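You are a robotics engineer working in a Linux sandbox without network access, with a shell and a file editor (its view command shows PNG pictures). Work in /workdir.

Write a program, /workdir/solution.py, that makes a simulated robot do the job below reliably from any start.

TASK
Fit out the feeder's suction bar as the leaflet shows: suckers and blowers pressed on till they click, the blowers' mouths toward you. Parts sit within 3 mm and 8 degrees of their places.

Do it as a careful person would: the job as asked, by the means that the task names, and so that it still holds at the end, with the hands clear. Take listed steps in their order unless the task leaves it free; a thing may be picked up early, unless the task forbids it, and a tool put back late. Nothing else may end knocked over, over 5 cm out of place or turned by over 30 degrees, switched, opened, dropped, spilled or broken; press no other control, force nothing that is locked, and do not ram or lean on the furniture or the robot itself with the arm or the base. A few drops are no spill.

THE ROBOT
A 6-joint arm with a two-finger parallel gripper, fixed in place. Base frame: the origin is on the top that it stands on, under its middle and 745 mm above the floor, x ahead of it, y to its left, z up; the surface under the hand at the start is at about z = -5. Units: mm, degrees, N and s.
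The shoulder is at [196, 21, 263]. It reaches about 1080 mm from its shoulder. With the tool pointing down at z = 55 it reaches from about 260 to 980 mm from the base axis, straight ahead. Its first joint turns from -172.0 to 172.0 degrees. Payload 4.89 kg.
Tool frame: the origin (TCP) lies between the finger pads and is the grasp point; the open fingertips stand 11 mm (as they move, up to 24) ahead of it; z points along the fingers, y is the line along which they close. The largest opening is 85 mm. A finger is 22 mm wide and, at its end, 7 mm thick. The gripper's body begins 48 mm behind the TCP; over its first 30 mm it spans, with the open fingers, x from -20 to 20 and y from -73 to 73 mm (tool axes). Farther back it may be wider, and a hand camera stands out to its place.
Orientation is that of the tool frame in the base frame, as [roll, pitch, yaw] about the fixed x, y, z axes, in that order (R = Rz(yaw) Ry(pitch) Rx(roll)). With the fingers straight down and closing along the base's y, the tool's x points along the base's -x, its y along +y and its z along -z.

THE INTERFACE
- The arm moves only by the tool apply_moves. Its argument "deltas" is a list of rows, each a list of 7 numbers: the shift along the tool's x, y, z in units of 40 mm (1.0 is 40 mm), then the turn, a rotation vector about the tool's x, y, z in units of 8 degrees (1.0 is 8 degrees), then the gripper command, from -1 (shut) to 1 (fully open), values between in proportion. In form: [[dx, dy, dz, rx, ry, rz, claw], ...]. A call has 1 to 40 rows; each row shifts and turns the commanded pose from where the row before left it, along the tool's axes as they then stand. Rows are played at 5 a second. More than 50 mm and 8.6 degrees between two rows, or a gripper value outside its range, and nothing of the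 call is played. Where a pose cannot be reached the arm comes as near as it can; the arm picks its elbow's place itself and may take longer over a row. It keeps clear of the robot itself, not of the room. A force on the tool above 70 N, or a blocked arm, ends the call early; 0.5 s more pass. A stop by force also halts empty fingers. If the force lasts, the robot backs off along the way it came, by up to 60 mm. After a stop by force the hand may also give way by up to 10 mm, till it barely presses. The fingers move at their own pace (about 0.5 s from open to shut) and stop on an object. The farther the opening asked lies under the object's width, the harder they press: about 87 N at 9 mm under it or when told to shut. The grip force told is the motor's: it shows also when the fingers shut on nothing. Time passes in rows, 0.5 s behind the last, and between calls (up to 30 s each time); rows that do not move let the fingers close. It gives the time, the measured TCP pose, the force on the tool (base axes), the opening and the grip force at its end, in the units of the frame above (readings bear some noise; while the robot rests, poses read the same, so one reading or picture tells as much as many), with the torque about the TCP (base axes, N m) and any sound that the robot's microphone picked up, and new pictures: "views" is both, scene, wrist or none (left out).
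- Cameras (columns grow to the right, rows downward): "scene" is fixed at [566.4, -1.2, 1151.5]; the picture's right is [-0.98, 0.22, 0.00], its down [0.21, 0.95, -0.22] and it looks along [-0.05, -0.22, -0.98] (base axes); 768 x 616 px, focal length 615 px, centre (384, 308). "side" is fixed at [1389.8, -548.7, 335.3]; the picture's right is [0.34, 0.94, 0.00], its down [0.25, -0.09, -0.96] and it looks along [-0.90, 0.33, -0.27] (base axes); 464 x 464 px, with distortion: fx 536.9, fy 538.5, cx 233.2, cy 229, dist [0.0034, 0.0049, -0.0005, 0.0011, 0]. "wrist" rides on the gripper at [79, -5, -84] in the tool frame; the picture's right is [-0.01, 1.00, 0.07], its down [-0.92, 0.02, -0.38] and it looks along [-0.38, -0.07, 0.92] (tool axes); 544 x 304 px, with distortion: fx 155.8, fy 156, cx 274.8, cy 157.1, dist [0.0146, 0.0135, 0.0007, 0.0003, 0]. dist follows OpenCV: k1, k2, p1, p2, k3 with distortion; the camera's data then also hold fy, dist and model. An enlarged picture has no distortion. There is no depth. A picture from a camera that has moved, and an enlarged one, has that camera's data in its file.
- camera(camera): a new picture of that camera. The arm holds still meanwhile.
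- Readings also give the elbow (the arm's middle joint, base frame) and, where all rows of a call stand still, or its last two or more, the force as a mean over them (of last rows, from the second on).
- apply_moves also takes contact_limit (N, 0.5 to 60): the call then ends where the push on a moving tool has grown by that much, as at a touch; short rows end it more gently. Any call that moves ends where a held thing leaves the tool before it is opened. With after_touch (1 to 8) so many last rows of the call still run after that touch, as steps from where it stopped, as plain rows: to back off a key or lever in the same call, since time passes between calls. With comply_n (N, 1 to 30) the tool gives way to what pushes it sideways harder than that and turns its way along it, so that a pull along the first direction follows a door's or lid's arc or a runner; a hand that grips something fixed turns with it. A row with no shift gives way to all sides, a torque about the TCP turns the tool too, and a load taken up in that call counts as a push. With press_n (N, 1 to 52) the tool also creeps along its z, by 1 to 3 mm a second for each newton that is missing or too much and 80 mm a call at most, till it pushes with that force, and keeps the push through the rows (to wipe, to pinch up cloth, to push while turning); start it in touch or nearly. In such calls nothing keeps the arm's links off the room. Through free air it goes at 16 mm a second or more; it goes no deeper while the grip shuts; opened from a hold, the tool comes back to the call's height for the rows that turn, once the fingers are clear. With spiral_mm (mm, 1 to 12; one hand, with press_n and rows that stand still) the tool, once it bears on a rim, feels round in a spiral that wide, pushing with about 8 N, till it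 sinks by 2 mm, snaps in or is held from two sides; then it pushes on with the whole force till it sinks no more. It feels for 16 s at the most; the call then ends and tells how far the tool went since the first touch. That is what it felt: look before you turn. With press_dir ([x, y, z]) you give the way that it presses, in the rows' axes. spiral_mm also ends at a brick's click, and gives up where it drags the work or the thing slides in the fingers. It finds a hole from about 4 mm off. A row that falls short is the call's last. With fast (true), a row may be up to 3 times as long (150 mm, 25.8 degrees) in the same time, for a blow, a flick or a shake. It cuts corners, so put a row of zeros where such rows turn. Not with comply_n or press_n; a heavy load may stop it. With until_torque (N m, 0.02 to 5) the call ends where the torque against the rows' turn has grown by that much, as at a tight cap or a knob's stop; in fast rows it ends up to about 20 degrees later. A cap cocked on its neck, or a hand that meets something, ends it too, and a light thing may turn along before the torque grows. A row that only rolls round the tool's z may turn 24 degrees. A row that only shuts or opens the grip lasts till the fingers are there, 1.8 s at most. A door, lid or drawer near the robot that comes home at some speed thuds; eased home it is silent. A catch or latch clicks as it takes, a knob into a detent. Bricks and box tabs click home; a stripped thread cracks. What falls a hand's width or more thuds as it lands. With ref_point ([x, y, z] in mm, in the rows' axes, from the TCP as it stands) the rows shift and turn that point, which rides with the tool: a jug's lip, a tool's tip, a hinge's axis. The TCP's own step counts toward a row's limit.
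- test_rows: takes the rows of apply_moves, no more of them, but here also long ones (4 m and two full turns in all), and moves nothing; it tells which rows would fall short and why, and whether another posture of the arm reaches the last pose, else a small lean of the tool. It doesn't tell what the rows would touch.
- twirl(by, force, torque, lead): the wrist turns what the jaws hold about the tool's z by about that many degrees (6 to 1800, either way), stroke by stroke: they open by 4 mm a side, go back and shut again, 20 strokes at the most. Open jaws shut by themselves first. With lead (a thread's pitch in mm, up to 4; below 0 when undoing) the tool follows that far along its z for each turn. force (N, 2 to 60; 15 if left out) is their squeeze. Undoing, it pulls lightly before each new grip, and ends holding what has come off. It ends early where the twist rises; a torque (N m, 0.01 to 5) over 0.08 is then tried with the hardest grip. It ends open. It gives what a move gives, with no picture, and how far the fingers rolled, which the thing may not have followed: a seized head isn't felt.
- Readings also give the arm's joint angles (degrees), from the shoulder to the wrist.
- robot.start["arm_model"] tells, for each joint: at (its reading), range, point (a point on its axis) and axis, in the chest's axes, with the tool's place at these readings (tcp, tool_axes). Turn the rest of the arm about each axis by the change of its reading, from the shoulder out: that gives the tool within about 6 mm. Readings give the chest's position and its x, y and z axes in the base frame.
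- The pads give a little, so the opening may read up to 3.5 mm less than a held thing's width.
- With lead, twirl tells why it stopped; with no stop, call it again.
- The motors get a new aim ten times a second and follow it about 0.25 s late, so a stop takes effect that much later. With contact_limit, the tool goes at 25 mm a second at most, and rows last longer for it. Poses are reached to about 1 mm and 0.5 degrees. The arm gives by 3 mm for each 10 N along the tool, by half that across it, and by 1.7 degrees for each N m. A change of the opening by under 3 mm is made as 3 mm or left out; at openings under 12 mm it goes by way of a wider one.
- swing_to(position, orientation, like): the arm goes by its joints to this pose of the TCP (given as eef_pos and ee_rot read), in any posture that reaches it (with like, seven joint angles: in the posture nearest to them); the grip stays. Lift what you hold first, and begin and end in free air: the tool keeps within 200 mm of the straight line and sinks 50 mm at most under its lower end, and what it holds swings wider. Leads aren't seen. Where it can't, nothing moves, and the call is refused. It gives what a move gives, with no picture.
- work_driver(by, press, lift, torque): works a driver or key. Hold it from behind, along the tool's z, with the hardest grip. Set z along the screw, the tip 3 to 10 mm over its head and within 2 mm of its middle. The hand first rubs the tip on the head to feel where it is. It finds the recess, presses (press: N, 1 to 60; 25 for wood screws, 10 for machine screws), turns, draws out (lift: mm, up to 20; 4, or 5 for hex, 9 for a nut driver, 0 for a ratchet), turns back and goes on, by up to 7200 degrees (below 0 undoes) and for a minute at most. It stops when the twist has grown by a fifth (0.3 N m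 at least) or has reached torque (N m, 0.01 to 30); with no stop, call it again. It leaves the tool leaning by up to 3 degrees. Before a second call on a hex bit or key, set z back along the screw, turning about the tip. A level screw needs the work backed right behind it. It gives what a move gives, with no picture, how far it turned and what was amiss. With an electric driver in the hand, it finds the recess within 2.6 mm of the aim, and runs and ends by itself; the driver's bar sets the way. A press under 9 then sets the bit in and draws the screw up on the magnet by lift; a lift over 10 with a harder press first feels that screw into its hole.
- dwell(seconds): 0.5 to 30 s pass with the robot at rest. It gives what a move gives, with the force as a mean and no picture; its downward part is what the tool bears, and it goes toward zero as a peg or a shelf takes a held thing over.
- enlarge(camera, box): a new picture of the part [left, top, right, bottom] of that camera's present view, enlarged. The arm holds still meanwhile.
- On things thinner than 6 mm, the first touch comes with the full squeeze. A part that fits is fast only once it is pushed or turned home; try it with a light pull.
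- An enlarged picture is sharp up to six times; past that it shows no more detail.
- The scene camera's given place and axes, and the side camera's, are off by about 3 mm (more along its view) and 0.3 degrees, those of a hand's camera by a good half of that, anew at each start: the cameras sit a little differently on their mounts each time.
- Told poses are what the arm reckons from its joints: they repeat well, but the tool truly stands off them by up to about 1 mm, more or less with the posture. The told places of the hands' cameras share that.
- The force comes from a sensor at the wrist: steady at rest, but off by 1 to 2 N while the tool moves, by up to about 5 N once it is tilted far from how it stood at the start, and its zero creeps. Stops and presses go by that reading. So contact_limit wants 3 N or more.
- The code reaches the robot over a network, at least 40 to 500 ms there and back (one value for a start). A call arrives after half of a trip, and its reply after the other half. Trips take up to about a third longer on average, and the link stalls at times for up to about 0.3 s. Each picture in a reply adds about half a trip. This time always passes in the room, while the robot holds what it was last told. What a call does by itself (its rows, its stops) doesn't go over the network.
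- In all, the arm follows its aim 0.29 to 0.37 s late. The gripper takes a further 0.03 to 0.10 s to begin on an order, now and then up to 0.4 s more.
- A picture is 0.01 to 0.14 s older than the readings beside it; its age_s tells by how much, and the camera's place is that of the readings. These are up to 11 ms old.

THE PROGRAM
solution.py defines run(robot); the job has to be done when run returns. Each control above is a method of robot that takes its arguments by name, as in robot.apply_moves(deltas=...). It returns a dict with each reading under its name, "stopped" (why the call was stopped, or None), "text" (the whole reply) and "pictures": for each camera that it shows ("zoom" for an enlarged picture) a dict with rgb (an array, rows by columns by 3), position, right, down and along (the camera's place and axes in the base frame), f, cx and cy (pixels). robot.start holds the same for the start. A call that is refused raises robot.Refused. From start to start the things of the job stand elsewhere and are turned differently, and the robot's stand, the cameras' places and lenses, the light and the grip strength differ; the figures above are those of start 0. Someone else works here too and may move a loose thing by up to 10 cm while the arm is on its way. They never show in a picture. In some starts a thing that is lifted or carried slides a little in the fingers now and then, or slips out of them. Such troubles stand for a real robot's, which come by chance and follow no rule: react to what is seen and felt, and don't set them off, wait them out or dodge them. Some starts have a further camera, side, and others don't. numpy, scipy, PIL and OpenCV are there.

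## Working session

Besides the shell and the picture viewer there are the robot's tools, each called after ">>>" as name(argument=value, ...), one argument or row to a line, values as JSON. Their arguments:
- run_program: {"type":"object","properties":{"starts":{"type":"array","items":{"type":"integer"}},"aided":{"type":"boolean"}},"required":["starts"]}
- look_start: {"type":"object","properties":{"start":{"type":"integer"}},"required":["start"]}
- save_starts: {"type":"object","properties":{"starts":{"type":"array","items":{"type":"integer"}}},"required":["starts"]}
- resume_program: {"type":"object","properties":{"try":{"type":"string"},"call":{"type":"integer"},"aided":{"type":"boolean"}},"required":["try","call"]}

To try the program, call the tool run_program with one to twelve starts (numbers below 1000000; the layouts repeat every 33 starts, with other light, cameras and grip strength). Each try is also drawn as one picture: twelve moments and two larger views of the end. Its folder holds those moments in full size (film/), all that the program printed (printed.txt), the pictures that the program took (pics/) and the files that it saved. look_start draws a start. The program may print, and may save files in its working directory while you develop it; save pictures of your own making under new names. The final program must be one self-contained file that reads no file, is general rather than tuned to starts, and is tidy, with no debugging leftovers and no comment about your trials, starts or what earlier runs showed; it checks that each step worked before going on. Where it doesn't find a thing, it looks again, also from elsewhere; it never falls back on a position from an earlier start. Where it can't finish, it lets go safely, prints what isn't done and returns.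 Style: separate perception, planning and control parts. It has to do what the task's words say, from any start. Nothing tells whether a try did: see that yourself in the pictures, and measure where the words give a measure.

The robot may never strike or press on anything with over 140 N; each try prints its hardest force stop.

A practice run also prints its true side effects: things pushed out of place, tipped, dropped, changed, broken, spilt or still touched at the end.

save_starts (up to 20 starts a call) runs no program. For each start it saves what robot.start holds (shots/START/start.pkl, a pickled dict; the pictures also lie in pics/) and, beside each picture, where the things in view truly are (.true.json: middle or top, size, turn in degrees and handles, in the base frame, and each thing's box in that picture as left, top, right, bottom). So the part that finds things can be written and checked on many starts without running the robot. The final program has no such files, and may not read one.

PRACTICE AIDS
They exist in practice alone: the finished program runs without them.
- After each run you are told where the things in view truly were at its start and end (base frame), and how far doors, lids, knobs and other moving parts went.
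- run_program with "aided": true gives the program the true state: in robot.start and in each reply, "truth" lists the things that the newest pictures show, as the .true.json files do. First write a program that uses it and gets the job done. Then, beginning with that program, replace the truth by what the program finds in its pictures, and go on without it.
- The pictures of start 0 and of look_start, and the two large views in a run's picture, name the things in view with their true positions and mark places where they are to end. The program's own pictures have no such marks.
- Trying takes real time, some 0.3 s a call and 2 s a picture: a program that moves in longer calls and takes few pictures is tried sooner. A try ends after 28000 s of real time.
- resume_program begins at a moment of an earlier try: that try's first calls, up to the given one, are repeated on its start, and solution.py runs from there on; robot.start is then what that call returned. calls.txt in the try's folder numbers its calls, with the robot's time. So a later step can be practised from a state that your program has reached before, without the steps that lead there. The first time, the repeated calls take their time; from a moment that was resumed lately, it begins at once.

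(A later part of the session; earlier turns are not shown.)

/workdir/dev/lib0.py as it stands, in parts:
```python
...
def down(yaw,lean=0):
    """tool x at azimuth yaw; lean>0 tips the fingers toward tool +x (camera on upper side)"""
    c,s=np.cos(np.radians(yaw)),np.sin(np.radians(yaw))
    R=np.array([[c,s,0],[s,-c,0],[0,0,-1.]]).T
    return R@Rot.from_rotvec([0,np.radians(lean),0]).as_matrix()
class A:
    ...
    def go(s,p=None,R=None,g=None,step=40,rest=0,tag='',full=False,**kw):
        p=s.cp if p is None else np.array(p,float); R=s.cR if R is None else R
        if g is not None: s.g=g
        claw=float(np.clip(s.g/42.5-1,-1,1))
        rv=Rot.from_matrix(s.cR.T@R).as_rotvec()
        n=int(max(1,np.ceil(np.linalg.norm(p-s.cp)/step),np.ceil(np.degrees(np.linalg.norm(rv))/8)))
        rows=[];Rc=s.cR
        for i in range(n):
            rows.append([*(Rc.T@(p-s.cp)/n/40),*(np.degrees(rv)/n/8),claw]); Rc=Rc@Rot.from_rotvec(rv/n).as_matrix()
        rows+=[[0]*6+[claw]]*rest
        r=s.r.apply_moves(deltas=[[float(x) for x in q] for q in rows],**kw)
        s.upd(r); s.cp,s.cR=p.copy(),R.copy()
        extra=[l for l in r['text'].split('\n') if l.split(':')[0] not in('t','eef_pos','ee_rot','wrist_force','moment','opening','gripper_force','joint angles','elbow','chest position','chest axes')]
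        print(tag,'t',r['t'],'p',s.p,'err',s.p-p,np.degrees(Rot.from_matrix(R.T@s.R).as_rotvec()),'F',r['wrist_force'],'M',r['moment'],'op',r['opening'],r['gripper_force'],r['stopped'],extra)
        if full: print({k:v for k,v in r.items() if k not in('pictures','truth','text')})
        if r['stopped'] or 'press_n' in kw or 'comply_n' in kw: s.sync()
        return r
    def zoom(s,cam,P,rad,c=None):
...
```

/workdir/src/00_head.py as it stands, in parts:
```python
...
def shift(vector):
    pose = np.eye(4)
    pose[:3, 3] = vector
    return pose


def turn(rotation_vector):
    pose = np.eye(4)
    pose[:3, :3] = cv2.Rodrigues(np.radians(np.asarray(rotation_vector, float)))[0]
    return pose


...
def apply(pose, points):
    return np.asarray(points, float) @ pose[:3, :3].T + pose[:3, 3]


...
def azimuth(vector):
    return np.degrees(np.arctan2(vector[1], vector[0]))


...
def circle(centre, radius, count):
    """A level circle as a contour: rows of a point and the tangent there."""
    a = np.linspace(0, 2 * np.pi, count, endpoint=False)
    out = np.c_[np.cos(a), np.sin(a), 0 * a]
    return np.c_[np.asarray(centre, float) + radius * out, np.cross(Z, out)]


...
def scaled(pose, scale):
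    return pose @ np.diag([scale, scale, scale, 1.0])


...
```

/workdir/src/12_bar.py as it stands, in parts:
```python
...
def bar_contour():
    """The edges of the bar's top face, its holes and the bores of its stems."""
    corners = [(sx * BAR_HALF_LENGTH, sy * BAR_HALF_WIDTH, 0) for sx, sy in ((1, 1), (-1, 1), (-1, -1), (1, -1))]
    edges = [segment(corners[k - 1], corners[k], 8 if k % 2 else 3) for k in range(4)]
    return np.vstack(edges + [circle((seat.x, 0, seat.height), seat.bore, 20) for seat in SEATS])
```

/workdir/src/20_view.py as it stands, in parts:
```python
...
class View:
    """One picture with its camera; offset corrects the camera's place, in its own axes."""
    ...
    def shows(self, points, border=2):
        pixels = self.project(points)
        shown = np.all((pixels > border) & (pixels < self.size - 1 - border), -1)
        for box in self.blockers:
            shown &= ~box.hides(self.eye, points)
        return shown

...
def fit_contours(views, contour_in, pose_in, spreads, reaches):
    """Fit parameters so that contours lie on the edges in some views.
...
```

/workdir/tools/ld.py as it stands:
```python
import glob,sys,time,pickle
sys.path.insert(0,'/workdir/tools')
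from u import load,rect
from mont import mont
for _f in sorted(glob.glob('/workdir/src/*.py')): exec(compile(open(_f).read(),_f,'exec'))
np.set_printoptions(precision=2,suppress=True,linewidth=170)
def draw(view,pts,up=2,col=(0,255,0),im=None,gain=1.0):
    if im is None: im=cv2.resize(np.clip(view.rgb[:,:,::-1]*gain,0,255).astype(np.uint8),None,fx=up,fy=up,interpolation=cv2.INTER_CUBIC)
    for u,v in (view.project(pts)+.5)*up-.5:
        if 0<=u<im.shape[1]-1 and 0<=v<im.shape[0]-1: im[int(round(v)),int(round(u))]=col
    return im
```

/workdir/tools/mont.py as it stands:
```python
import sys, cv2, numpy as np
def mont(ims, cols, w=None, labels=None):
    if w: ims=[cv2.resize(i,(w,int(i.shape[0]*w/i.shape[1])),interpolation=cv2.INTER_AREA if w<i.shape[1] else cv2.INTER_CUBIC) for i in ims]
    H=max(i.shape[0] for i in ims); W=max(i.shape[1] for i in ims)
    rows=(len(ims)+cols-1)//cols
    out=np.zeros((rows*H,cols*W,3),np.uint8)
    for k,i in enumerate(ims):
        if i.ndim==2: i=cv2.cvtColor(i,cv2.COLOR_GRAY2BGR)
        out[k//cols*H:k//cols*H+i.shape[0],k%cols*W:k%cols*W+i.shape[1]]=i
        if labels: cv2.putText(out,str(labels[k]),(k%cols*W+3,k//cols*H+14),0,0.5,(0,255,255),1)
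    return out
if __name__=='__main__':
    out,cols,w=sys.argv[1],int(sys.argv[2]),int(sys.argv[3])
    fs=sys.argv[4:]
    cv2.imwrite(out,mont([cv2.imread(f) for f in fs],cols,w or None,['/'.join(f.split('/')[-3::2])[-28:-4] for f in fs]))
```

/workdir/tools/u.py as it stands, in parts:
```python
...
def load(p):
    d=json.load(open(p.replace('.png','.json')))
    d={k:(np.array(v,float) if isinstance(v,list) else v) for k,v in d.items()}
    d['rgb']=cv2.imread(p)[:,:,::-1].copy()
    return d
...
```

View /tmp/a.png

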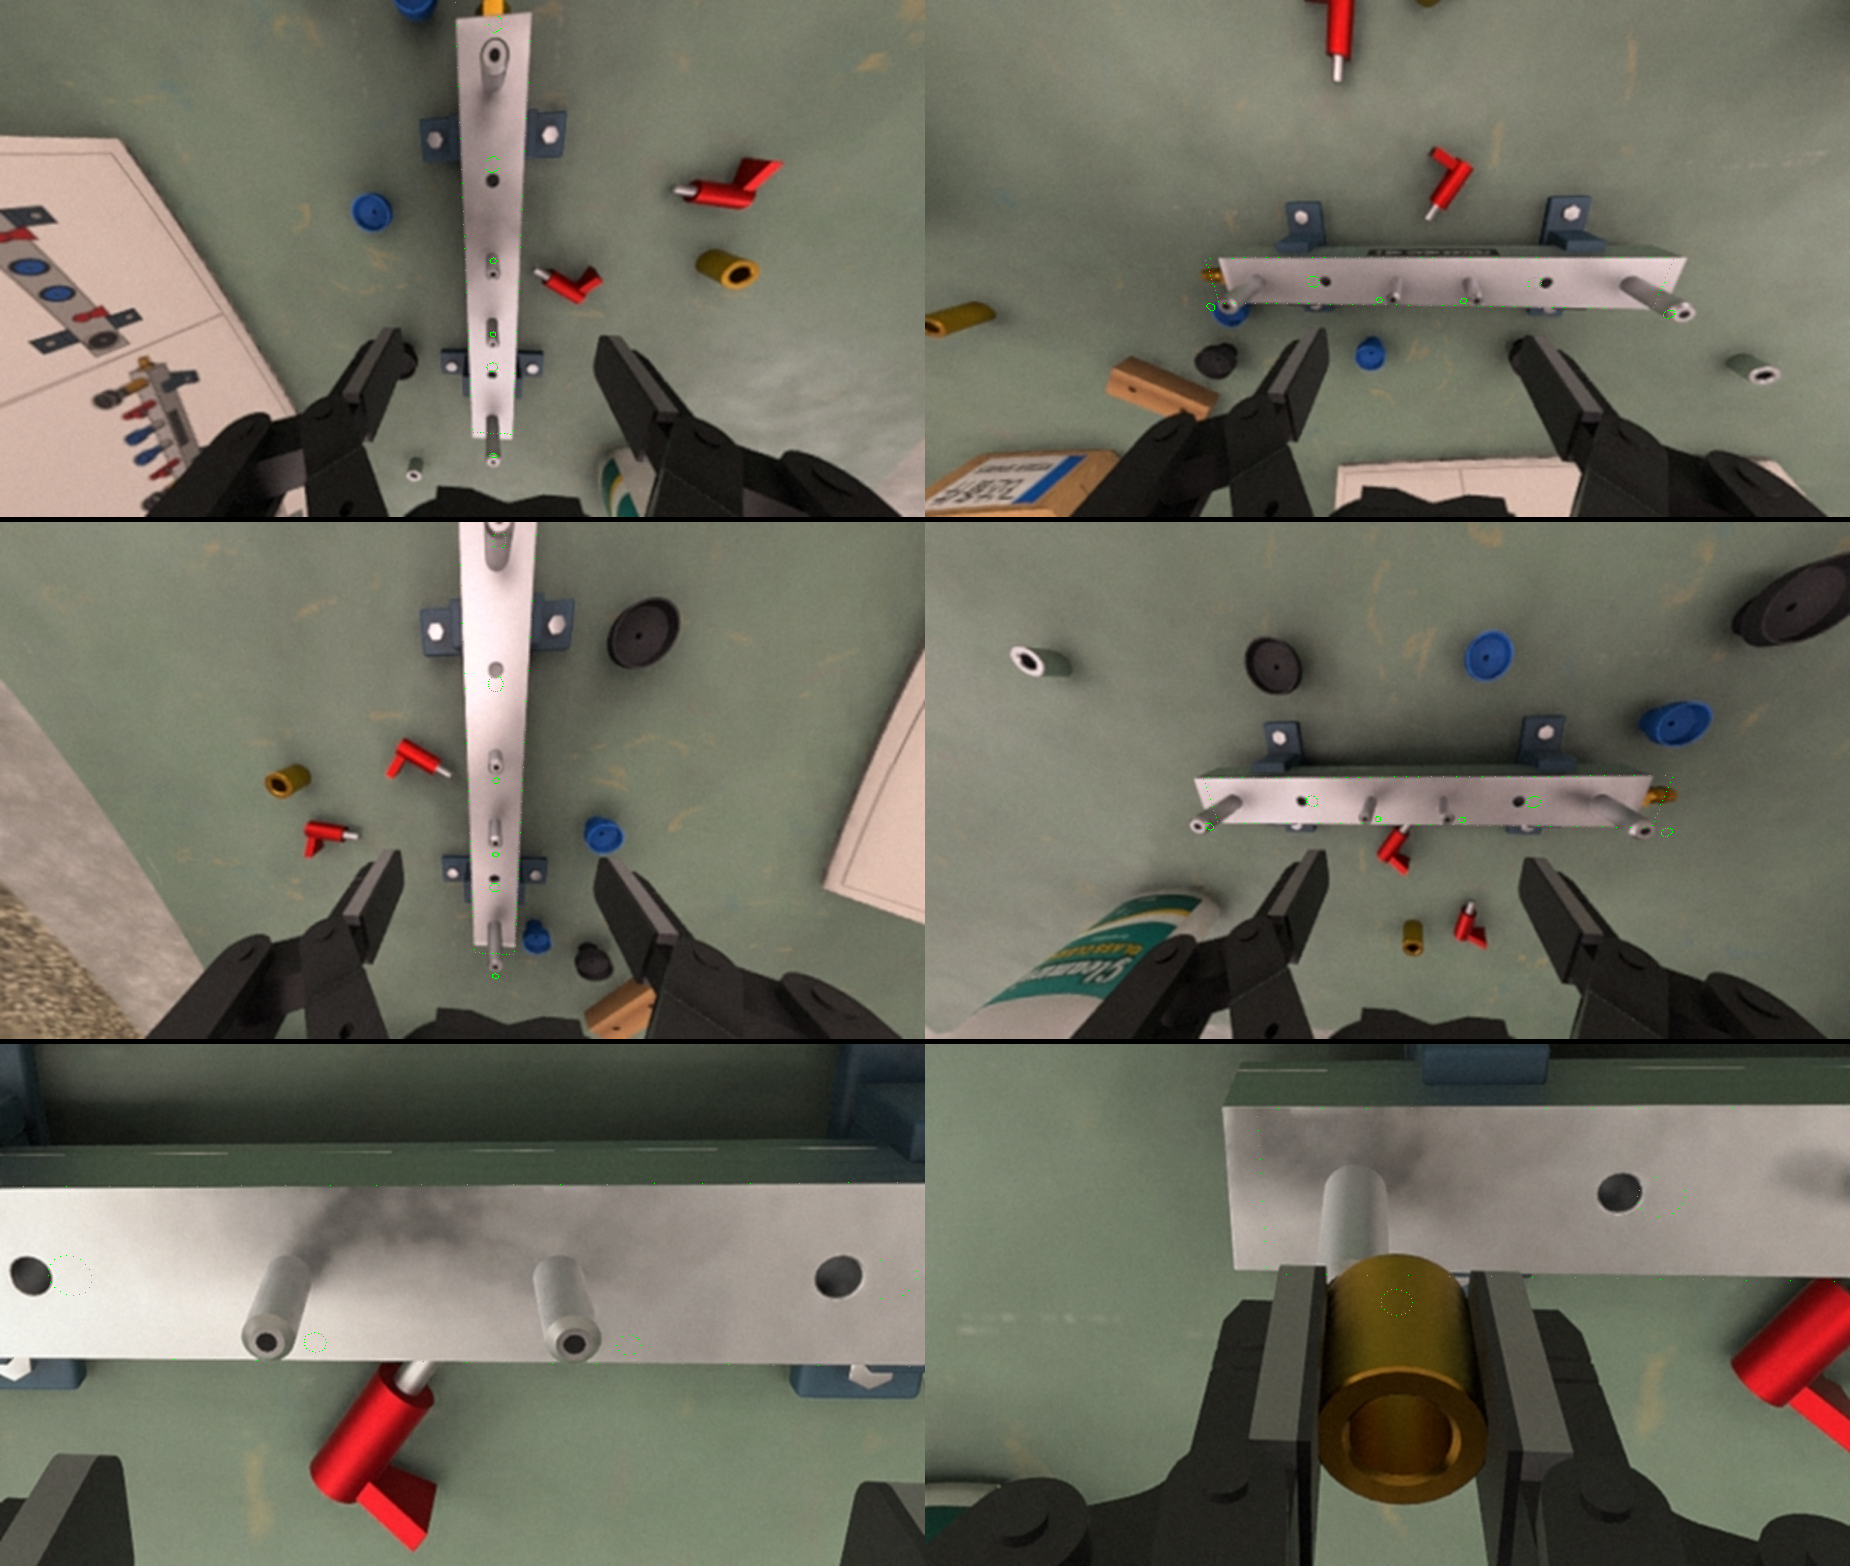

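```bash
cd /workdir && python3 - <<'EOF'
exec(open('tools/ld.py').read())
P='runs/003_start0/pics/'
V=[View(load(P+n+'.png')) for n in ('033_wrist','035_wrist','036_wrist','041_wrist','042_zoom','055_zoom')]
base=shift([537.9,-249.9,38.8])@turn(Z*180.93);C=bar_contour()
pf=lambda p,v:scaled(shift(p[:3]-v.axes@p[5:8])@base@turn(Z*p[3]),.988+p[4])
t=time.time()
p,s=fit_contours(V,lambda T,v:C[v.shows(apply(T,C[:,:3]))],pf,[5,5,5,1,.02,2,2,2],[3,2,1,1])
print(time.time()-t,p,.988+p[4],s,V[0].axes@p[5:]);T=scaled(shift(p[:3])@base@turn(Z*p[3]),.988+p[4]);print(apply(T,[(q.x,0,q.height) for q in SEATS]),azimuth(T[:3,0]))
for v in V:
    out=[]
    for q in SEATS:
        c=circle((q.x,0,q.height),q.bore,24)
        d,s=fit_contours([v],lambda T,v:c[v.shows(apply(T,c[:,:3]))],lambda d,v:shift([d[0],d[1],0])@pf(p,v),[2,2],[1,1])
        out.append(f'{d} {s:.1f}')
    print(*out)
EOF
```

```text
0.1869187355041504 [ 0.96 -0.28  2.57  0.41 -0.01 -1.36  1.18 -0.5 ] 0.9824465806453293 0.5430242 [ 0.88 -1.3   1.  ]
[[ 661.63 -247.32   75.76]
 [ 416.09 -253.05   75.76]
 [ 563.41 -249.61   65.94]
 [ 514.31 -250.76   65.94]
 [ 612.52 -248.46   41.37]
 [ 465.2  -251.9    41.37]] -178.66230904725649
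[ 0.74 -0.44] 0.5 [ 0.03 -0.38] 0.5 [0.41 0.08] 0.9 [0.19 0.15] 1.0 [ 1.07 -0.87] 0.5 [ 0.5  -0.02] 0.5
[ 0.25 -0.22] 0.6 [ 0.47 -0.03] 0.9 [-0.09  0.12] 1.0 [-0.16  0.02] 1.0 [ 0.13 -0.66] 0.5 [-0.5  -0.79] 0.5
[0. 0.] 0.0 [0.01 0.15] 0.9 [-0.23  0.16] 0.8 [-0.49 -0.05] 1.0 [-0.13 -0.03] 1.0 [-0.84 -0.35] 0.5
[-0.14  0.81] 0.7 [0.24 0.36] 0.7 [0.25 0.13] 0.8 [-0.15  0.13] 1.0 [ 1.32 -0.31] 0.5 [-0.67 -0.46] 0.5
[0. 0.] 0.0 [0. 0.] 0.0 [-0.02  0.09] 1.0 [-0.09  0.01] 1.0 [0.04 0.03] 1.0 [ 0.13 -0.26] 1.0
[0.58 0.26] 0.3 [0. 0.] 0.0 [0. 0.] 0.0 [0. 0.] 0.0 [ 0.29 -0.89] 1.0 [0. 0.] 0.0
```

```bash
cd /workdir && sed -i "s/'chest position','chest axes')\]/'chest position','chest axes','mean force') and not l.startswith('joints allow') and l!=r['stopped']]/; s/r\['stopped'\],extra/(r['stopped'] or '')[:70],extra/" dev/lib0.py && cat > dev/e2.py <<'EOF'
def near(r,P):
    for t in r.get('truth',[]):
        if np.linalg.norm(np.array(t['centre'][:2])-P[:2])<25: print('     ',t)
def run(robot):
    a=A(robot)
    a.go([530,-250,303]); a.go([530,-250,140],down(90))
    def pick(x,y,w,z=21,sq=4):
        a.go([x,y,140],g=w+20); a.go([x,y,65]); a.zoom('wrist',[x,y,5],30); a.go([x,y,z]); a.go(g=w-sq,rest=2,tag='grip'); a.go([x,y,140]); a.zoom('wrist',[x,y,128],30)
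    S=np.array([661.8,-247.2,75]);I=np.array([563.4,-249.6,65]);H=np.array([612.6,-248.6,39])
    for (x,y,w),P in (((531,-80,22),S),((798,-338,18),I)):
        pick(x,y,w); a.go([*P[:2],140]); a.go(P+[0,0,31]); near(a.zoom('wrist',P,35),P)
        a.go([*P[:2],60],step=3,contact_limit=5,tag='insert'); near(a.zoom('side',P,50),P)
        a.go(g=w+12); a.go([*P[:2],140])
    for (x,y,w),P in (((629,-336,35),S),((488,-339,28),I)):
        pick(x,y,w,24,5); a.go([*P[:2],140]); a.go(P+[0,0,33]); near(a.zoom('wrist',P,35),P)
        a.go(P+[0,0,12],step=1.5,contact_limit=4,tag='touch'); near(a.zoom('side',P,50),P)
        for k in range(16):
            r=a.go(a.cp-[0,0,1],rest=2,tag='step')
            if r['wrist_force'][2]>42: break
        near(a.zoom('side',P,50),P)
        a.go([*a.cp[:2],a.p[2]+2],rest=2,tag='pull')
        a.go(g=w+12); a.go([*P[:2],140]);near(a.zoom('side',P,50),P)
    # blower
    t=np.radians(81);ax=np.array([np.cos(t),np.sin(t),0])
    B=np.array([471,-104,3.])+ax*0
    R=down(261,45); p=B-R[:,2]*16+[0,0,0]
    a.go([471,-104,140],down(261),g=30); a.go([471,-104,70]); a.zoom('wrist',B,35)
    a.go([471,-104,100],R)
EOF
cat dev/lib0.py dev/e2.py > solution.py
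```

```text
(no output)
```

>>> run_program(
  starts=[0],
  aided=true,
)

```text
start 0: the program ran to its end; ended at 112 s after 100 calls; force stops 0; side effects: none; picture: runs/004_start0/film.png
truly, at the start (base frame, mm): long brass sleeve middle [531.0, -80.0, 8.0], turned -132.0 degrees; short steel sleeve middle [798.0, -338.0, 3.0], turned -162.0 degrees; long brass sleeve middle [112.0, -311.0, 8.0], turned 65.0 degrees; short steel sleeve middle [934.0, -396.0, 3.0], turned -165.0 degrees; big black sucker middle [629.0, -336.0, 6.0], turned -65.0 degrees; small blue sucker middle [488.0, -339.0, 6.0], turned 119.0 degrees; red blower middle [541.0, -192.0, 4.0], turned -31.0 degrees; big black sucker middle [336.0, -355.0, 6.0], turned 108.0 degrees; small blue sucker middle [366.0, -296.0, 6.0], turned -114.0 degrees; red blower middle [471.0, -104.0, 4.0], turned -9.0 degrees; drilled block middle [261.0, -407.0, 4.0], turned 148.0 degrees; feeder spares pack middle [77.0, -571.0, 25.0], turned -179.0 degrees
truly, at the end (base frame, mm): long brass sleeve middle [585.0, -121.0, 6.0], turned -178.0 degrees; short steel sleeve middle [563.0, -250.0, 49.0], turned -166.0 degrees; long brass sleeve middle [112.0, -311.0, 8.0], turned 65.0 degrees; short steel sleeve middle [934.0, -396.0, 3.0], turned -165.0 degrees; big black sucker middle [661.0, -248.0, 77.0], turned -65.0 degrees; small blue sucker middle [563.0, -250.0, 68.0], turned 122.0 degrees; red blower middle [541.0, -192.0, 4.0], turned -31.0 degrees; big black sucker middle [336.0, -355.0, 6.0], turned 108.0 degrees; small blue sucker middle [366.0, -296.0, 6.0], turned -114.0 degrees; red blower middle [471.0, -104.0, 4.0], turned -9.0 degrees; spray bottle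 middle [791.0, -96.0, 130.0], turned 10.0 degrees; drilled block middle [261.0, -407.0, 4.0], turned 148.0 degrees
.0, 0.6, 18.0] M [0.01, 0.11, -0.03] op 27.3 28.5  []
step t 91.3 p [ 563.1 -249.7   85.8] err [-0.2 -0.3  7.7] [ 0.1 -0.1  0.1] F [-5.4, 0.7, 20.3] M [0.05, 0.16, -0.02] op 27.3 28.5  []
step t 92.6 p [ 563.1 -249.8   85.8] err [-0.2 -0.4  8.7] [ 0.1 -0.1  0.1] F [-5.9, 1.4, 23.0] M [0.05, 0.16, -0.03] op 27.3 27.7  []
step t 93.8 p [ 563.1 -249.9   85.8] err [-0.2 -0.5  9.7] [ 0.1 -0.1  0.1] F [-6.6, 2.1, 25.7] M [0.05, 0.21, -0.02] op 27.3 28.4  []
step t 95.0 p [ 563.1 -249.8   85.7] err [-0.2 -0.4 10.6] [ 0.1 -0.1  0.1] F [-7.3, 2.7, 27.8] M [0.04, 0.17, -0.03] op 27.3 28.4  []
step t 96.2 p [ 563.1 -249.8   85.7] err [-0.2 -0.4 11.6] [ 0.1 -0.1  0. ] F [-7.8, 3.1, 30.3] M [0.04, 0.19, 0.01] op 27.3 28.5  []
step t 97.5 p [ 563.1 -249.8   85.5] err [-0.2 -0.4 12.4] [ 0.1 -0.2  0.1] F [-8.5, 3.6, 32.5] M [0.01, 0.18, -0.01] op 27.3 28.4  []
step t 98.7 p [ 563.2 -249.9   84.7] err [-0.1 -0.5 12.6] [ 0.1 -0.2  0.1] F [-8.4, 3.5, 32.6] M [0.01, 0.18, -0.01] op 27.3 27.6  []
step t 99.9 p [ 563.2 -250.    83.8] err [-0.1 -0.6 12.7] [-0.  -0.2  0.1] F [-8.4, 3.2, 33.1] M [0.02, 0.18, -0.02] op 27.3 28.4  []
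      {'name': 'short steel sleeve', 'centre': [563.0, -250.0, 49.0], 'size': [18.0, 18.0, 16.0], 'yaw': -166.0, 'tilt': 0, 'foot_top_z': [41.0, 56.0]}
      {'name': 'small blue sucker', 'centre': [563.0, -250.0, 67.0], 'size': [28.0, 28.0, 22.0], 'yaw': 122.0, 'tilt': 0, 'foot_top_z': [57.0, 78.0]}
pull t 101.2 p [ 563.2 -250.    83.7] err [-0.1 -0.6 -2.1] [ 0.3 -0.2  0.1] F [1.6, -3.3, -4.7] M [-0.19, 0.13, -0.02] op 27.3 27.1  []
 t 102.7 p [ 563.2 -249.9   83.7] err [-0.1 -0.5 -2.1] [ 0.4 -0.3  0.1] F [0.2, 0.3, 0.2] M [-0.07, 0.03, 0.01] op 40.3 0.0  []
 t 103.7 p [ 563.4 -249.3  140. ] err [0.  0.3 0. ] [0.2 0.2 0.1] F [-0.4, 0.0, -0.3] M [-0.01, -0.05, -0.02] op 40.3 0.1  []
      {'name': 'short steel sleeve', 'centre': [563.0, -250.0, 49.0], 'size': [18.0, 18.0, 16.0], 'yaw': -166.0, 'tilt': 0, 'foot_top_z': [41.0, 56.0]}
      {'name': 'small blue sucker', 'centre': [563.0, -250.0, 68.0], 'size': [28.0, 28.0, 22.0], 'yaw': 122.0, 'tilt': 0, 'foot_top_z': [57.0, 78.0]}
 t 108.8 p [ 471.2 -103.8  140.8] err [0.2 0.2 0.8] [-0.  -0.1 -0.1] F [0.1, 0.4, 0.0] M [-0.05, 0.01, 0.01] op 30.4 0.0  []
 t 109.9 p [ 471.5 -103.4   70.4] err [0.5 0.6 0.4] [-0.1 -0.1  0.1] F [-0.3, 0.6, 0.4] M [-0.09, -0.04, 0.02] op 30.4 0.0  []
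 t 111.8 p [ 471.  -103.4  100.5] err [0.  0.6 0.5] [-0.14 -0.4   0.14] F [0.7, -0.3, 1.4] M [0.19, 0.06, -0.01] op 30.4 0.0  []
```

```bash
cd /workdir; grep -v '^ t ' runs/004*/printed.txt | sed 's/err.*F/F/' | cut -c1-170; ls runs/004*/pics/*.png | xargs -n1 basename | tr '\n' ' '; tail -2 runs/004*/calls.txt
```

```text
grip t 11.0 p [530.5 -80.9  20.2] F [0.0, 0.4, 0.4] M [-0.06, -0.02, 0.02] op 21.1 17.6  []
insert t 18.7 p [ 661.6 -247.1   65. ] F [-0.2, 0.2, 1.5] M [-0.06, 0.0, 0.02] op 18.3 0.2 stopped in row 16: the force on the tool changed by as much as was ask []
grip t 26.0 p [ 797.6 -338.5   20.7] F [0.1, 0.5, 0.7] M [-0.08, -0.01, 0.03] op 17.1 18.6  []
      {'name': 'short steel sleeve', 'centre': [563.0, -249.0, 78.0], 'size': [18.0, 18.0, 16.0], 'yaw': -163.0, 'tilt': 0, 'foot_top_z': [70.0, 86.0]}
insert t 31.9 p [ 563.3 -250.5   88.4] F [0.0, 0.1, -0.1] M [-0.04, 0.0, 0.0] op 17.1 18.9 stopped in row 5: the force on the tool changed by as much as was aske []
      {'name': 'short steel sleeve', 'centre': [563.0, -249.0, 71.0], 'size': [18.0, 18.0, 16.0], 'yaw': -163.0, 'tilt': 0, 'foot_top_z': [63.0, 79.0]}
grip t 39.3 p [ 629.1 -335.3   25.2] F [-0.1, 0.4, 3.2] M [-0.01, 0.02, 0.02] op 28.8 5.8  []
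      {'name': 'big black sucker', 'centre': [662.0, -247.0, 89.0], 'size': [35.0, 35.0, 22.0], 'yaw': -65.0, 'tilt': 0, 'foot_top_z': [78.0, 100.0]}
touch t 44.8 p [ 662.3 -246.9  102.8] F [0.2, 0.0, 0.7] M [-0.06, 0.03, 0.01] op 35.3 36.0 stopped in row 6: the force on the tool changed by as much as was aske []
      {'name': 'big black sucker', 'centre': [662.0, -248.0, 84.0], 'size': [35.0, 35.0, 22.0], 'yaw': -65.0, 'tilt': 0, 'foot_top_z': [73.0, 95.0]}
step t 46.0 p [ 662.3 -247.   102.6] F [-0.3, -0.1, 2.8] M [-0.07, 0.06, 0.0] op 35.3 35.7  []
step t 47.3 p [ 662.1 -247.3  102.4] F [-1.0, 0.2, 5.0] M [-0.08, 0.1, 0.01] op 35.3 36.2  []
step t 48.5 p [ 662.1 -247.2  102.3] F [-1.5, -1.6, 5.1] M [-0.16, 0.11, 0.01] op 35.3 36.1  []
step t 49.7 p [ 661.9 -247.3   99.9] F [-1.0, -2.4, 1.9] M [-0.14, 0.07, 0.03] op 35.3 36.1  []
step t 51.0 p [ 661.7 -247.3   98. ] F [-0.9, -2.6, 1.5] M [-0.1, 0.02, 0.02] op 35.3 35.8  []
step t 52.2 p [ 661.8 -247.3   97.2] F [-0.7, -2.7, 1.5] M [-0.09, 0.04, 0.02] op 35.3 35.9  []
step t 53.4 p [ 661.8 -247.3   97.1] F [-0.9, -2.6, 3.2] M [-0.05, 0.06, 0.02] op 35.3 35.9  []
step t 54.6 p [ 661.8 -247.3   97.1] F [-1.7, -2.2, 5.3] M [-0.06, 0.01, 0.02] op 35.3 36.1  []
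step t 55.9 p [ 661.9 -247.4   97. ] F [-2.3, -1.6, 7.6] M [-0.06, 0.06, 0.02] op 35.3 36.2  []
step t 57.1 p [ 662.  -247.4   96.9] F [-2.8, -1.3, 9.6] M [-0.07, 0.07, 0.01] op 35.3 36.2  []
step t 58.3 p [ 661.8 -247.7   96. ] F [-4.3, -1.9, 10.6] M [0.0, 0.02, 0.02] op 35.3 36.3  ['heard: snap']
step t 59.5 p [ 661.7 -247.7   96. ] F [-3.9, -0.9, 12.4] M [-0.01, 0.05, 0.02] op 35.3 36.3  []
step t 60.8 p [ 661.8 -247.7   96. ] F [-4.6, -0.5, 14.6] M [0.0, 0.07, 0.02] op 35.3 36.4  []
step t 62.0 p [ 661.8 -247.7   96. ] F [-5.3, -0.1, 16.9] M [0.01, 0.09, 0.01] op 35.3 35.7  []
step t 63.2 p [ 661.8 -247.7   96. ] F [-5.8, 0.2, 19.0] M [0.03, 0.12, 0.01] op 35.3 36.0  []
step t 64.4 p [ 661.8 -247.7   96. ] F [-6.8, 0.8, 21.5] M [0.02, 0.09, 0.01] op 35.3 35.8  []
      {'name': 'big black sucker', 'centre': [661.0, -248.0, 77.0], 'size': [35.0, 35.0, 22.0], 'yaw': -65.0, 'tilt': 0, 'foot_top_z': [66.0, 88.0]}
pull t 65.7 p [ 661.7 -247.7   96. ] F [0.8, -3.7, -3.6] M [-0.09, -0.08, 0.02] op 35.3 36.1  []
      {'name': 'big black sucker', 'centre': [661.0, -248.0, 77.0], 'size': [35.0, 35.0, 22.0], 'yaw': -65.0, 'tilt': 0, 'foot_top_z': [67.0, 88.0]}
grip t 73.8 p [ 487.4 -338.7   24.5] F [-0.7, 0.1, 2.4] M [-0.01, -0.03, 0.01] op 23.9 4.0  []
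      {'name': 'short steel sleeve', 'centre': [563.0, -250.0, 49.0], 'size': [18.0, 18.0, 16.0], 'yaw': -166.0, 'tilt': 0, 'foot_top_z': [41.0, 56.0]}
      {'name': 'small blue sucker', 'centre': [563.0, -249.0, 80.0], 'size': [28.0, 28.0, 22.0], 'yaw': 119.0, 'tilt': 0, 'foot_top_z': [69.0, 91.0]}
touch t 80.1 p [ 563.3 -249.4   87.1] F [-0.5, 0.3, 1.2] M [-0.07, -0.07, 0.01] op 27.3 27.8 stopped in row 10: the force on the tool changed by as much as was ask []
      {'name': 'short steel sleeve', 'centre': [563.0, -250.0, 49.0], 'size': [18.0, 18.0, 16.0], 'yaw': -166.0, 'tilt': 0, 'foot_top_z': [41.0, 56.0]}
      {'name': 'small blue sucker', 'centre': [563.0, -250.0, 69.0], 'size': [28.0, 28.0, 22.0], 'yaw': 119.0, 'tilt': 0, 'foot_top_z': [58.0, 80.0]}
step t 81.5 p [ 563.3 -249.4   87. ] F [-0.7, 0.7, 3.0] M [-0.07, -0.04, 0.0] op 27.3 28.2  []
step t 82.7 p [ 563.3 -249.5   87. ] F [-1.4, 1.0, 5.5] M [-0.04, -0.02, 0.0] op 27.3 27.9  []
step t 83.9 p [ 563.3 -249.6   86.9] F [-2.2, 1.6, 7.9] M [-0.06, -0.02, 0.01] op 27.3 28.3  []
step t 85.2 p [ 563.3 -249.7   86.8] F [-2.6, 2.1, 10.3] M [-0.04, 0.02, 0.01] op 27.3 28.0  []
step t 86.5 p [ 563.1 -249.6   85.8] F [-2.2, 1.8, 10.8] M [0.02, 0.07, -0.02] op 27.3 28.5  ['heard: snap']
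step t 87.7 p [ 563.1 -249.6   85.8] F [-3.0, 2.5, 13.2] M [0.01, 0.05, -0.03] op 27.3 28.3  []
step t 88.9 p [ 563.1 -249.7   85.8] F [-3.3, 2.8, 15.9] M [0.05, 0.15, -0.02] op 27.3 28.4  []
step t 90.1 p [ 563.1 -249.7   85.8] F [-5.0, 0.6, 18.0] M [0.01, 0.11, -0.03] op 27.3 28.5  []
step t 91.3 p [ 563.1 -249.7   85.8] F [-5.4, 0.7, 20.3] M [0.05, 0.16, -0.02] op 27.3 28.5  []
step t 92.6 p [ 563.1 -249.8   85.8] F [-5.9, 1.4, 23.0] M [0.05, 0.16, -0.03] op 27.3 27.7  []
step t 93.8 p [ 563.1 -249.9   85.8] F [-6.6, 2.1, 25.7] M [0.05, 0.21, -0.02] op 27.3 28.4  []
step t 95.0 p [ 563.1 -249.8   85.7] F [-7.3, 2.7, 27.8] M [0.04, 0.17, -0.03] op 27.3 28.4  []
step t 96.2 p [ 563.1 -249.8   85.7] F [-7.8, 3.1, 30.3] M [0.04, 0.19, 0.01] op 27.3 28.5  []
step t 97.5 p [ 563.1 -249.8   85.5] F [-8.5, 3.6, 32.5] M [0.01, 0.18, -0.01] op 27.3 28.4  []
step t 98.7 p [ 563.2 -249.9   84.7] F [-8.4, 3.5, 32.6] M [0.01, 0.18, -0.01] op 27.3 27.6  []
step t 99.9 p [ 563.2 -250.    83.8] F [-8.4, 3.2, 33.1] M [0.02, 0.18, -0.02] op 27.3 28.4  []
      {'name': 'short steel sleeve', 'centre': [563.0, -250.0, 49.0], 'size': [18.0, 18.0, 16.0], 'yaw': -166.0, 'tilt': 0, 'foot_top_z': [41.0, 56.0]}
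      {'name': 'small blue sucker', 'centre': [563.0, -250.0, 67.0], 'size': [28.0, 28.0, 22.0], 'yaw': 122.0, 'tilt': 0, 'foot_top_z': [57.0, 78.0]}
pull t 101.2 p [ 563.2 -250.    83.7] F [1.6, -3.3, -4.7] M [-0.19, 0.13, -0.02] op 27.3 27.1  []
      {'name': 'short steel sleeve', 'centre': [563.0, -250.0, 49.0], 'size': [18.0, 18.0, 16.0], 'yaw': -166.0, 'tilt': 0, 'foot_top_z': [41.0, 56.0]}
      {'name': 'small blue sucker', 'centre': [563.0, -250.0, 68.0], 'size': [28.0, 28.0, 22.0], 'yaw': 122.0, 'tilt': 0, 'foot_top_z': [57.0, 78.0]}
000_scene.png 000_side.png 000_wrist.png 006_zoom.png 011_zoom.png 014_zoom.png 017_zoom.png 022_zoom.png 027_zoom.png 031_zoom.png 033_zoom.png 039_zoom.png 043_zoom.png 047_zoom.png 049_zoom.png 070_zoom.png 074_zoom.png 078_zoom.png 082_zoom.png 086_zoom.png 088_zoom.png 109_zoom.png 113_zoom.png 117_zoom.png 99 109.9 s enlarge
100 111.8 s apply_moves
```

```bash
cd /workdir && sed -n '1,12p;24,32p' runs/004*/printed.txt | cut -c1-220; P=runs/004_start0/pics; python3 tools/mont.py /tmp/a.png 4 464 $(for i in 011 014 022 027 031 033 039 043 047 070 078 082 086 109 117; do echo $P/${i}_zoom.png; done) runs/004*/film/11*
```

```text
 t 2.8 p [ 530.2 -249.9  303.2] err [0.2 0.1 0.2] [0. 0. 0.] F [0.0, -0.1, 0.2] M [0.01, 0.0, 0.0] op 85.2 0.0  []
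 t 5.8 p [ 530.3 -250.5  139.1] err [ 0.3 -0.5 -0.9] [-0.   0.1  0.1] F [0.0, -0.4, 0.7] M [0.05, 0.0, 0.03] op 85.2 0.1  []
 t 7.4 p [530.5 -80.5 139.5] err [-0.5 -0.5 -0.5] [-0.  -0.1  0. ] F [0.2, -0.7, -0.1] M [0.1, 0.03, 0.01] op 42.5 0.0  []
 t 8.4 p [530.5 -80.6  64.3] err [-0.5 -0.6 -0.7] [-0.   0.1  0. ] F [0.0, 0.1, 0.4] M [-0.01, 0.0, 0.02] op 42.5 0.1  []
 t 9.6 p [530.8 -81.   20.2] err [-0.2 -1.  -0.8] [-0.   0.1  0. ] F [0.1, 0.1, 0.2] M [-0.01, 0.02, 0.02] op 42.5 0.0  []
grip t 11.0 p [530.5 -80.9  20.2] err [-0.5 -0.9 -0.8] [-0.   0.1  0. ] F [0.0, 0.4, 0.4] M [-0.06, -0.02, 0.02] op 21.1 17.6  []
 t 12.2 p [530.1 -80.5 140.1] err [-0.9 -0.5  0.1] [-0.1  0.1  0. ] F [0.0, -0.1, -0.6] M [0.0, -0.01, 0.0] op 21.1 18.4  []
 t 13.8 p [ 638.6 -218.5  139.6] err [-23.2  28.7  -0.4] [ 0.2  0.3 -0. ] F [-0.1, -0.3, 0.8] M [0.0, -0.02, 0.0] op 18.3 0.0 stopped in row 6: the held thing left the tool; the commanded pose is  ['heard: thud']
 t 14.8 p [ 662.  -247.1  105.6] err [ 0.2  0.1 -0.4] [ 0.1  0.1 -0. ] F [-0.4, 0.3, 0.1] M [-0.05, -0.04, 0.01] op 18.3 0.1  []
insert t 18.7 p [ 661.6 -247.1   65. ] err [-0.2  0.1  5. ] [0. 0. 0.] F [-0.2, 0.2, 1.5] M [-0.06, 0.0, 0.02] op 18.3 0.2 stopped in row 16: the force on the tool changed by as much as was ask []
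 t 19.8 p [ 661.6 -247.1   64.9] err [ 0.   0.  -0.1] [0. 0. 0.] F [-0.1, 0.3, 0.9] M [-0.04, -0.02, 0.01] op 34.4 0.0  []
 t 20.8 p [ 662.1 -247.   140. ] err [0.3 0.2 0. ] [-0.1 -0.  -0. ] F [0.1, 0.3, -0.5] M [-0.06, 0.02, 0.0] op 34.4 0.1  []
 t 34.2 p [ 563.9 -248.5  139.8] err [ 0.5  1.1 -0.2] [-0.1 -0.  -0. ] F [0.0, 0.2, -0.6] M [-0.01, 0.0, 0.0] op 30.4 0.1  []
 t 35.6 p [ 629.7 -335.8  139.9] err [ 0.7  0.2 -0.1] [ 0.   0.1 -0. ] F [0.0, 0.4, 0.0] M [-0.06, 0.0, 0.0] op 55.5 0.0  []
 t 36.6 p [ 629.5 -335.7   64.7] err [ 0.5  0.3 -0.3] [0. 0. 0.] F [0.1, 0.2, 0.4] M [-0.02, 0.0, 0.0] op 55.5 0.2  []
 t 37.7 p [ 629.1 -335.2   24. ] err [0.1 0.8 0. ] [0. 0. 0.] F [0.1, 0.0, 0.1] M [-0.02, 0.01, 0.02] op 55.5 0.1  []
grip t 39.3 p [ 629.1 -335.3   25.2] err [0.1 0.7 1.2] [-0.1 -0.  -0. ] F [-0.1, 0.4, 3.2] M [-0.01, 0.02, 0.02] op 28.8 5.8  []
 t 40.5 p [ 629.6 -335.   139.7] err [ 0.6  1.  -0.3] [-0.1 -0.1  0. ] F [0.0, -0.5, 0.0] M [0.06, 0.0, -0.01] op 28.8 5.3  []
 t 42.0 p [ 662.5 -246.4  140. ] err [0.7 0.8 0. ] [ 0.  -0.1  0. ] F [-0.2, 0.0, 0.4] M [-0.01, -0.02, 0.0] op 28.8 5.0  []
 t 42.8 p [ 662.3 -246.1  108.2] err [0.5 1.1 0.2] [0. 0. 0.] F [0.3, 0.4, 0.6] M [-0.06, 0.03, 0.01] op 33.2 30.2  []
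      {'name': 'big black sucker', 'centre': [662.0, -247.0, 89.0], 'size': [35.0, 35.0, 22.0], 'yaw': -65.0, 'tilt': 0, 'foot_top_z': [78.0, 100.0]}
```

View /tmp/a.png

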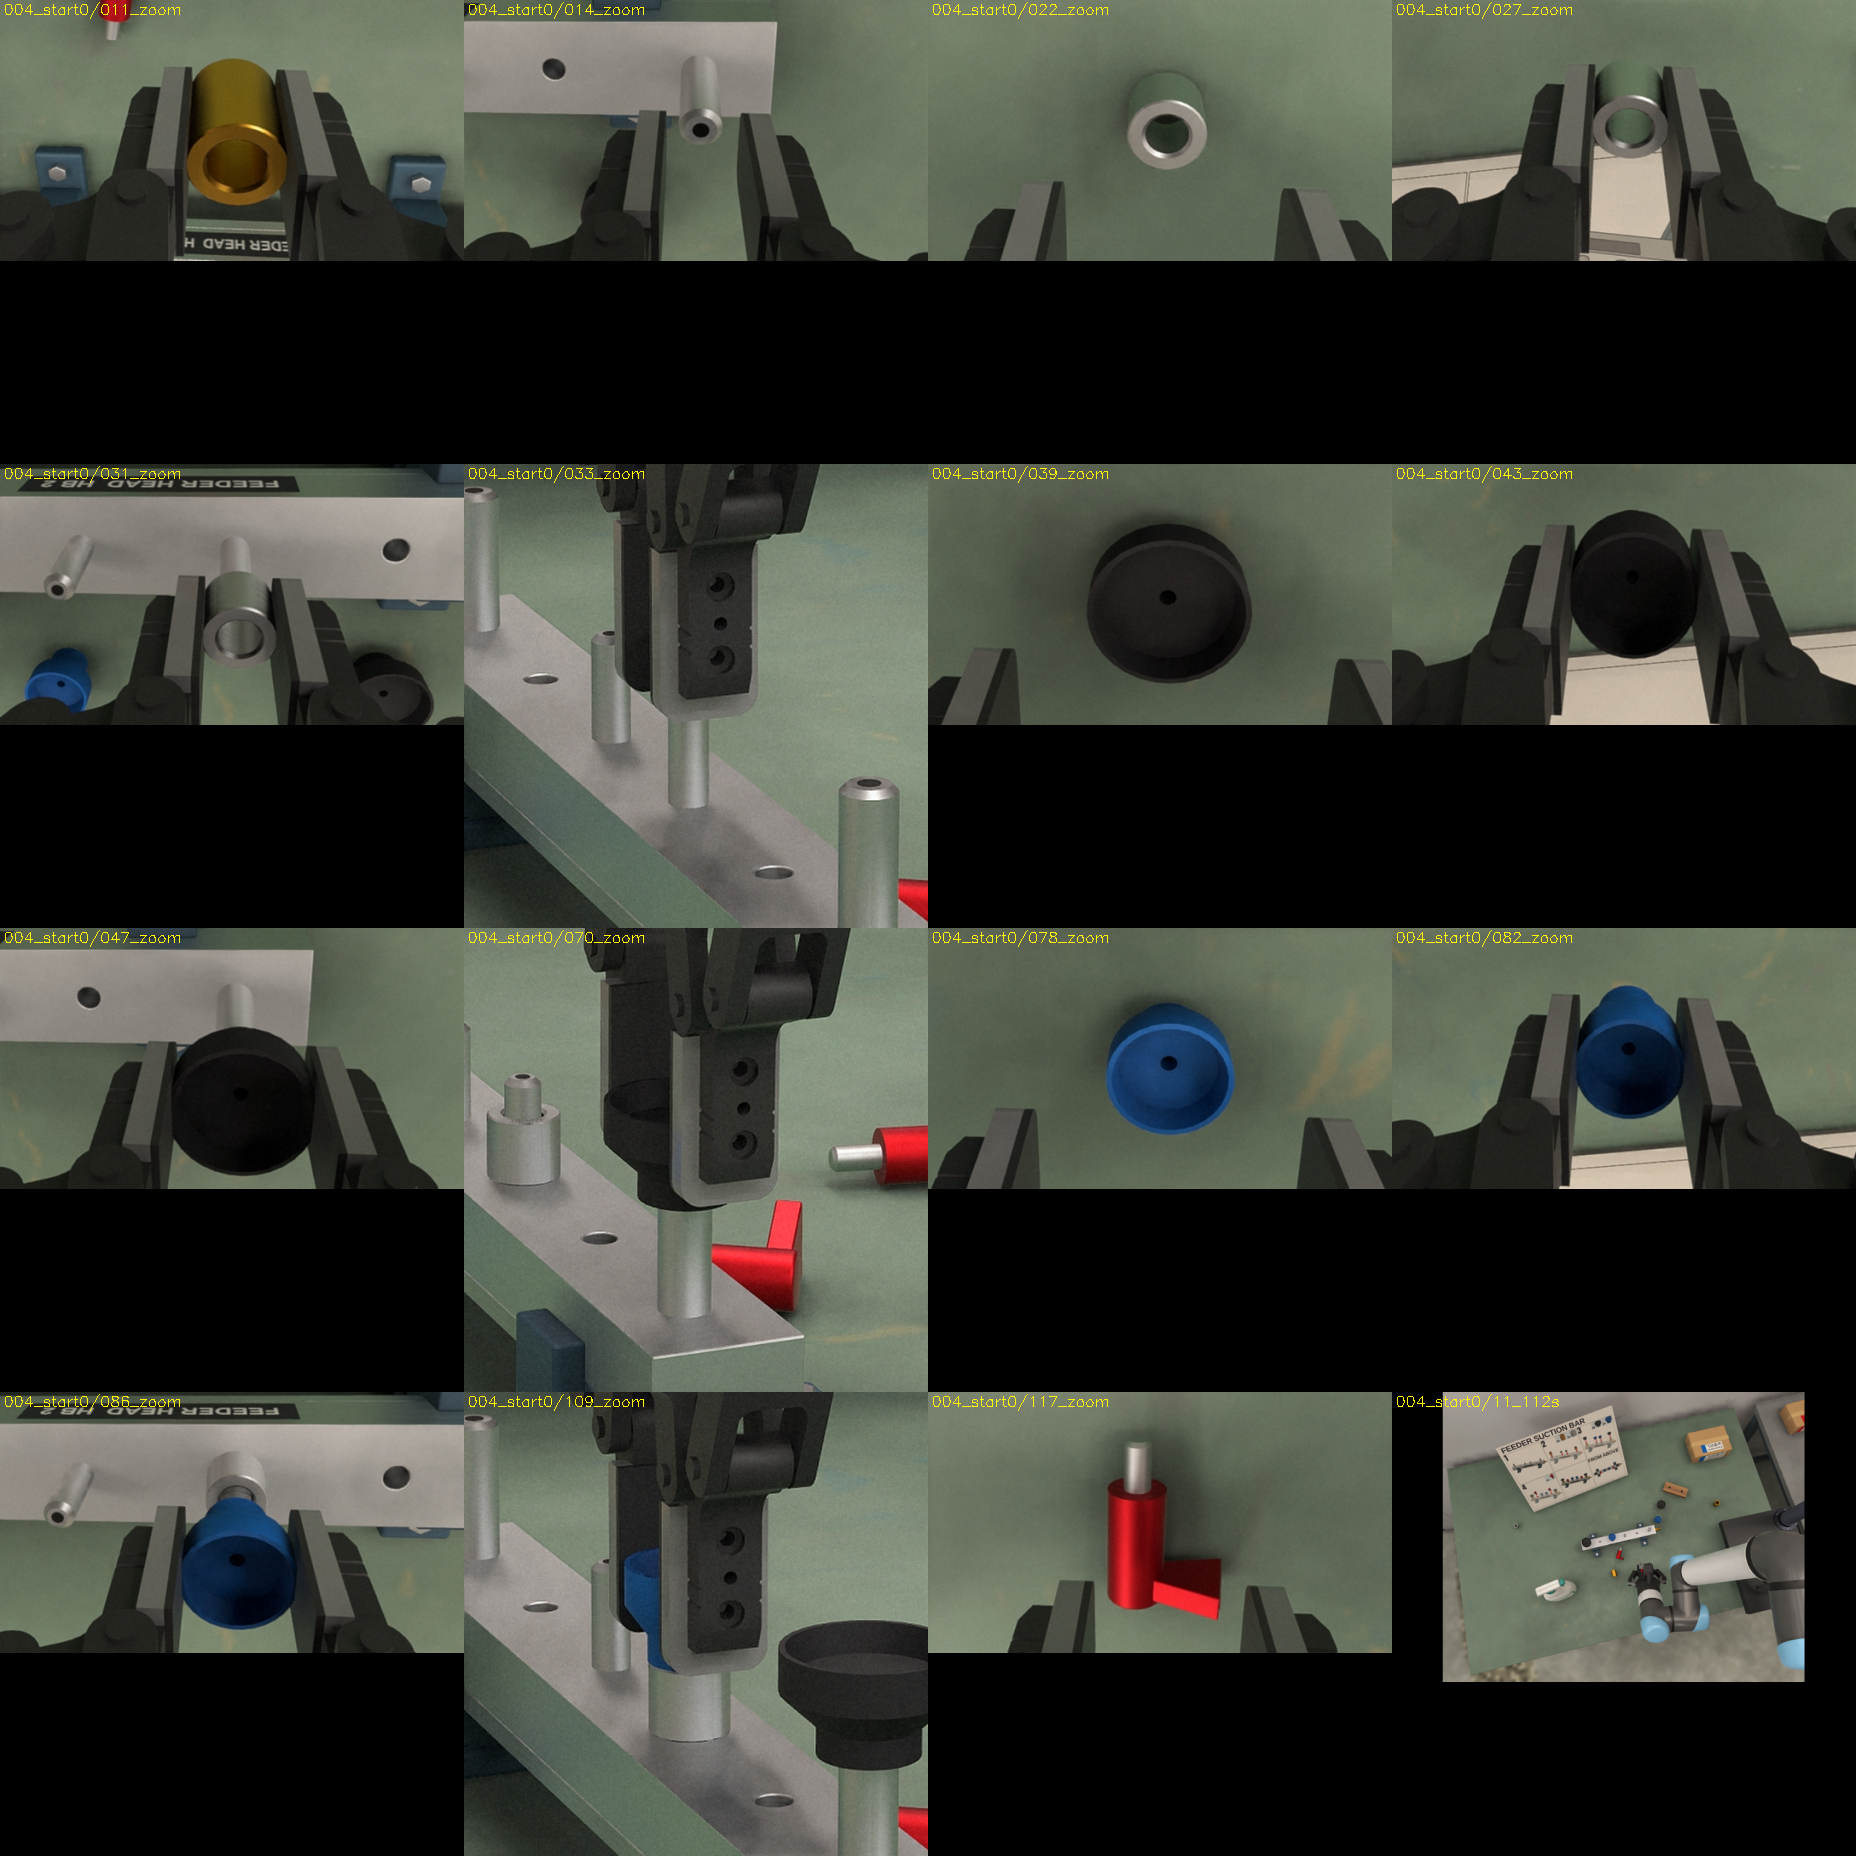

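```bash
cd /workdir && cat > dev/e3.py <<'EOF'
def near(r,P):
    for t in r.get('truth',[]):
        if np.linalg.norm(np.array(t['centre'][:2])-P[:2])<30: print('     ',t)
def run(robot):
    a=A(robot)
    H=np.array([465.2,-251.9,40.8])
    a.go([471,-204,303]); a.go([471,-104,140],down(81),g=25)
    t=np.radians(261);pin=np.array([np.cos(t),np.sin(t),0]);side=np.array([np.cos(np.radians(-9)),np.sin(np.radians(-9)),0])
    B=np.array([471,-104,2.9])+side*7.8+pin*9.8   # body bottom
    a.go([*B[:2],75]); a.zoom('wrist',B-10*pin,35); a.go([*(B-45*pin+40*side)[:2],60]); a.zoom('wrist',B-10*pin,35);a.go([*(B+45*pin-40*side)[:2],60]); a.zoom('wrist',B-10*pin,35)
    R=down(81,-30)
    c1=B-pin*(24.6-1-10.4);c1[2]=-5+0.5
    p=c1-R@[11,0,24]
    a.go(p+[0,0,80],R); a.go(p-R[:,2]*30); a.go(p,step=4,contact_limit=5,tag='down'); a.zoom('wrist',B-10*pin,30); a.zoom('side',B,45)
    a.go(g=9,rest=2,tag='grip'); a.zoom('wrist',B-10*pin,30)
    off=R.T@(B-p)
    a.go(p+[0,0,100]); near(a.zoom('wrist',B-10*pin+[0,0,100],30),B)
    R2=down(81,60)
    p2=H-R2@off
    a.go(p2+[0,0,80],R2); print(a.last['joint angles'])
    a.go(p2+[0,0,22],rest=1);near(a.zoom('wrist',H+[0,0,30],35),H);a.zoom('side',H+[0,0,20],45)
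    a.go(p2,step=2,contact_limit=4,tag='insert');near(a.zoom('side',H+[0,0,20],45),H)
    a.go(g=24,rest=2);near(a.zoom('side',H+[0,0,20],45),H)
    a.go(a.cp-R2[:,2]*45,step=10); a.go(a.cp+[0,0,60])
    a.go(H+[0,0,110],down(171));a.go(H+[0,0,75]);near(a.zoom('wrist',H+[0,0,20],35),H)
    a.go(H+[0,0,41],step=4,contact_limit=5,tag='down');a.go(g=9,rest=2,tag='grip');near(a.zoom('wrist',H+[0,0,20],35),H)
    a.go(R=down(91.3),tag='twist');near(a.zoom('wrist',H+[0,0,20],35),H)
    for k in range(14):
        r=a.go(a.cp-[0,0,1],rest=2,tag='step')
    a.go([*a.cp[:2],a.p[2]+3],rest=2,tag='pull');a.go([*a.cp[:2],a.p[2]],rest=2,tag='pull')
    near(a.zoom('side',H+[0,0,20],45),H)
    a.go(R=down(95),rest=2,tag='twist');near(a.zoom('wrist',H+[0,0,20],35),H)
    a.go(R=down(101),rest=2,tag='twist');near(a.zoom('wrist',H+[0,0,20],35),H)
    a.go(g=24); a.go(H+[0,0,90]);near(a.zoom('wrist',H+[0,0,20],35),H)
EOF
cat dev/lib0.py dev/e3.py > solution.py
```

```text
(no output)
```

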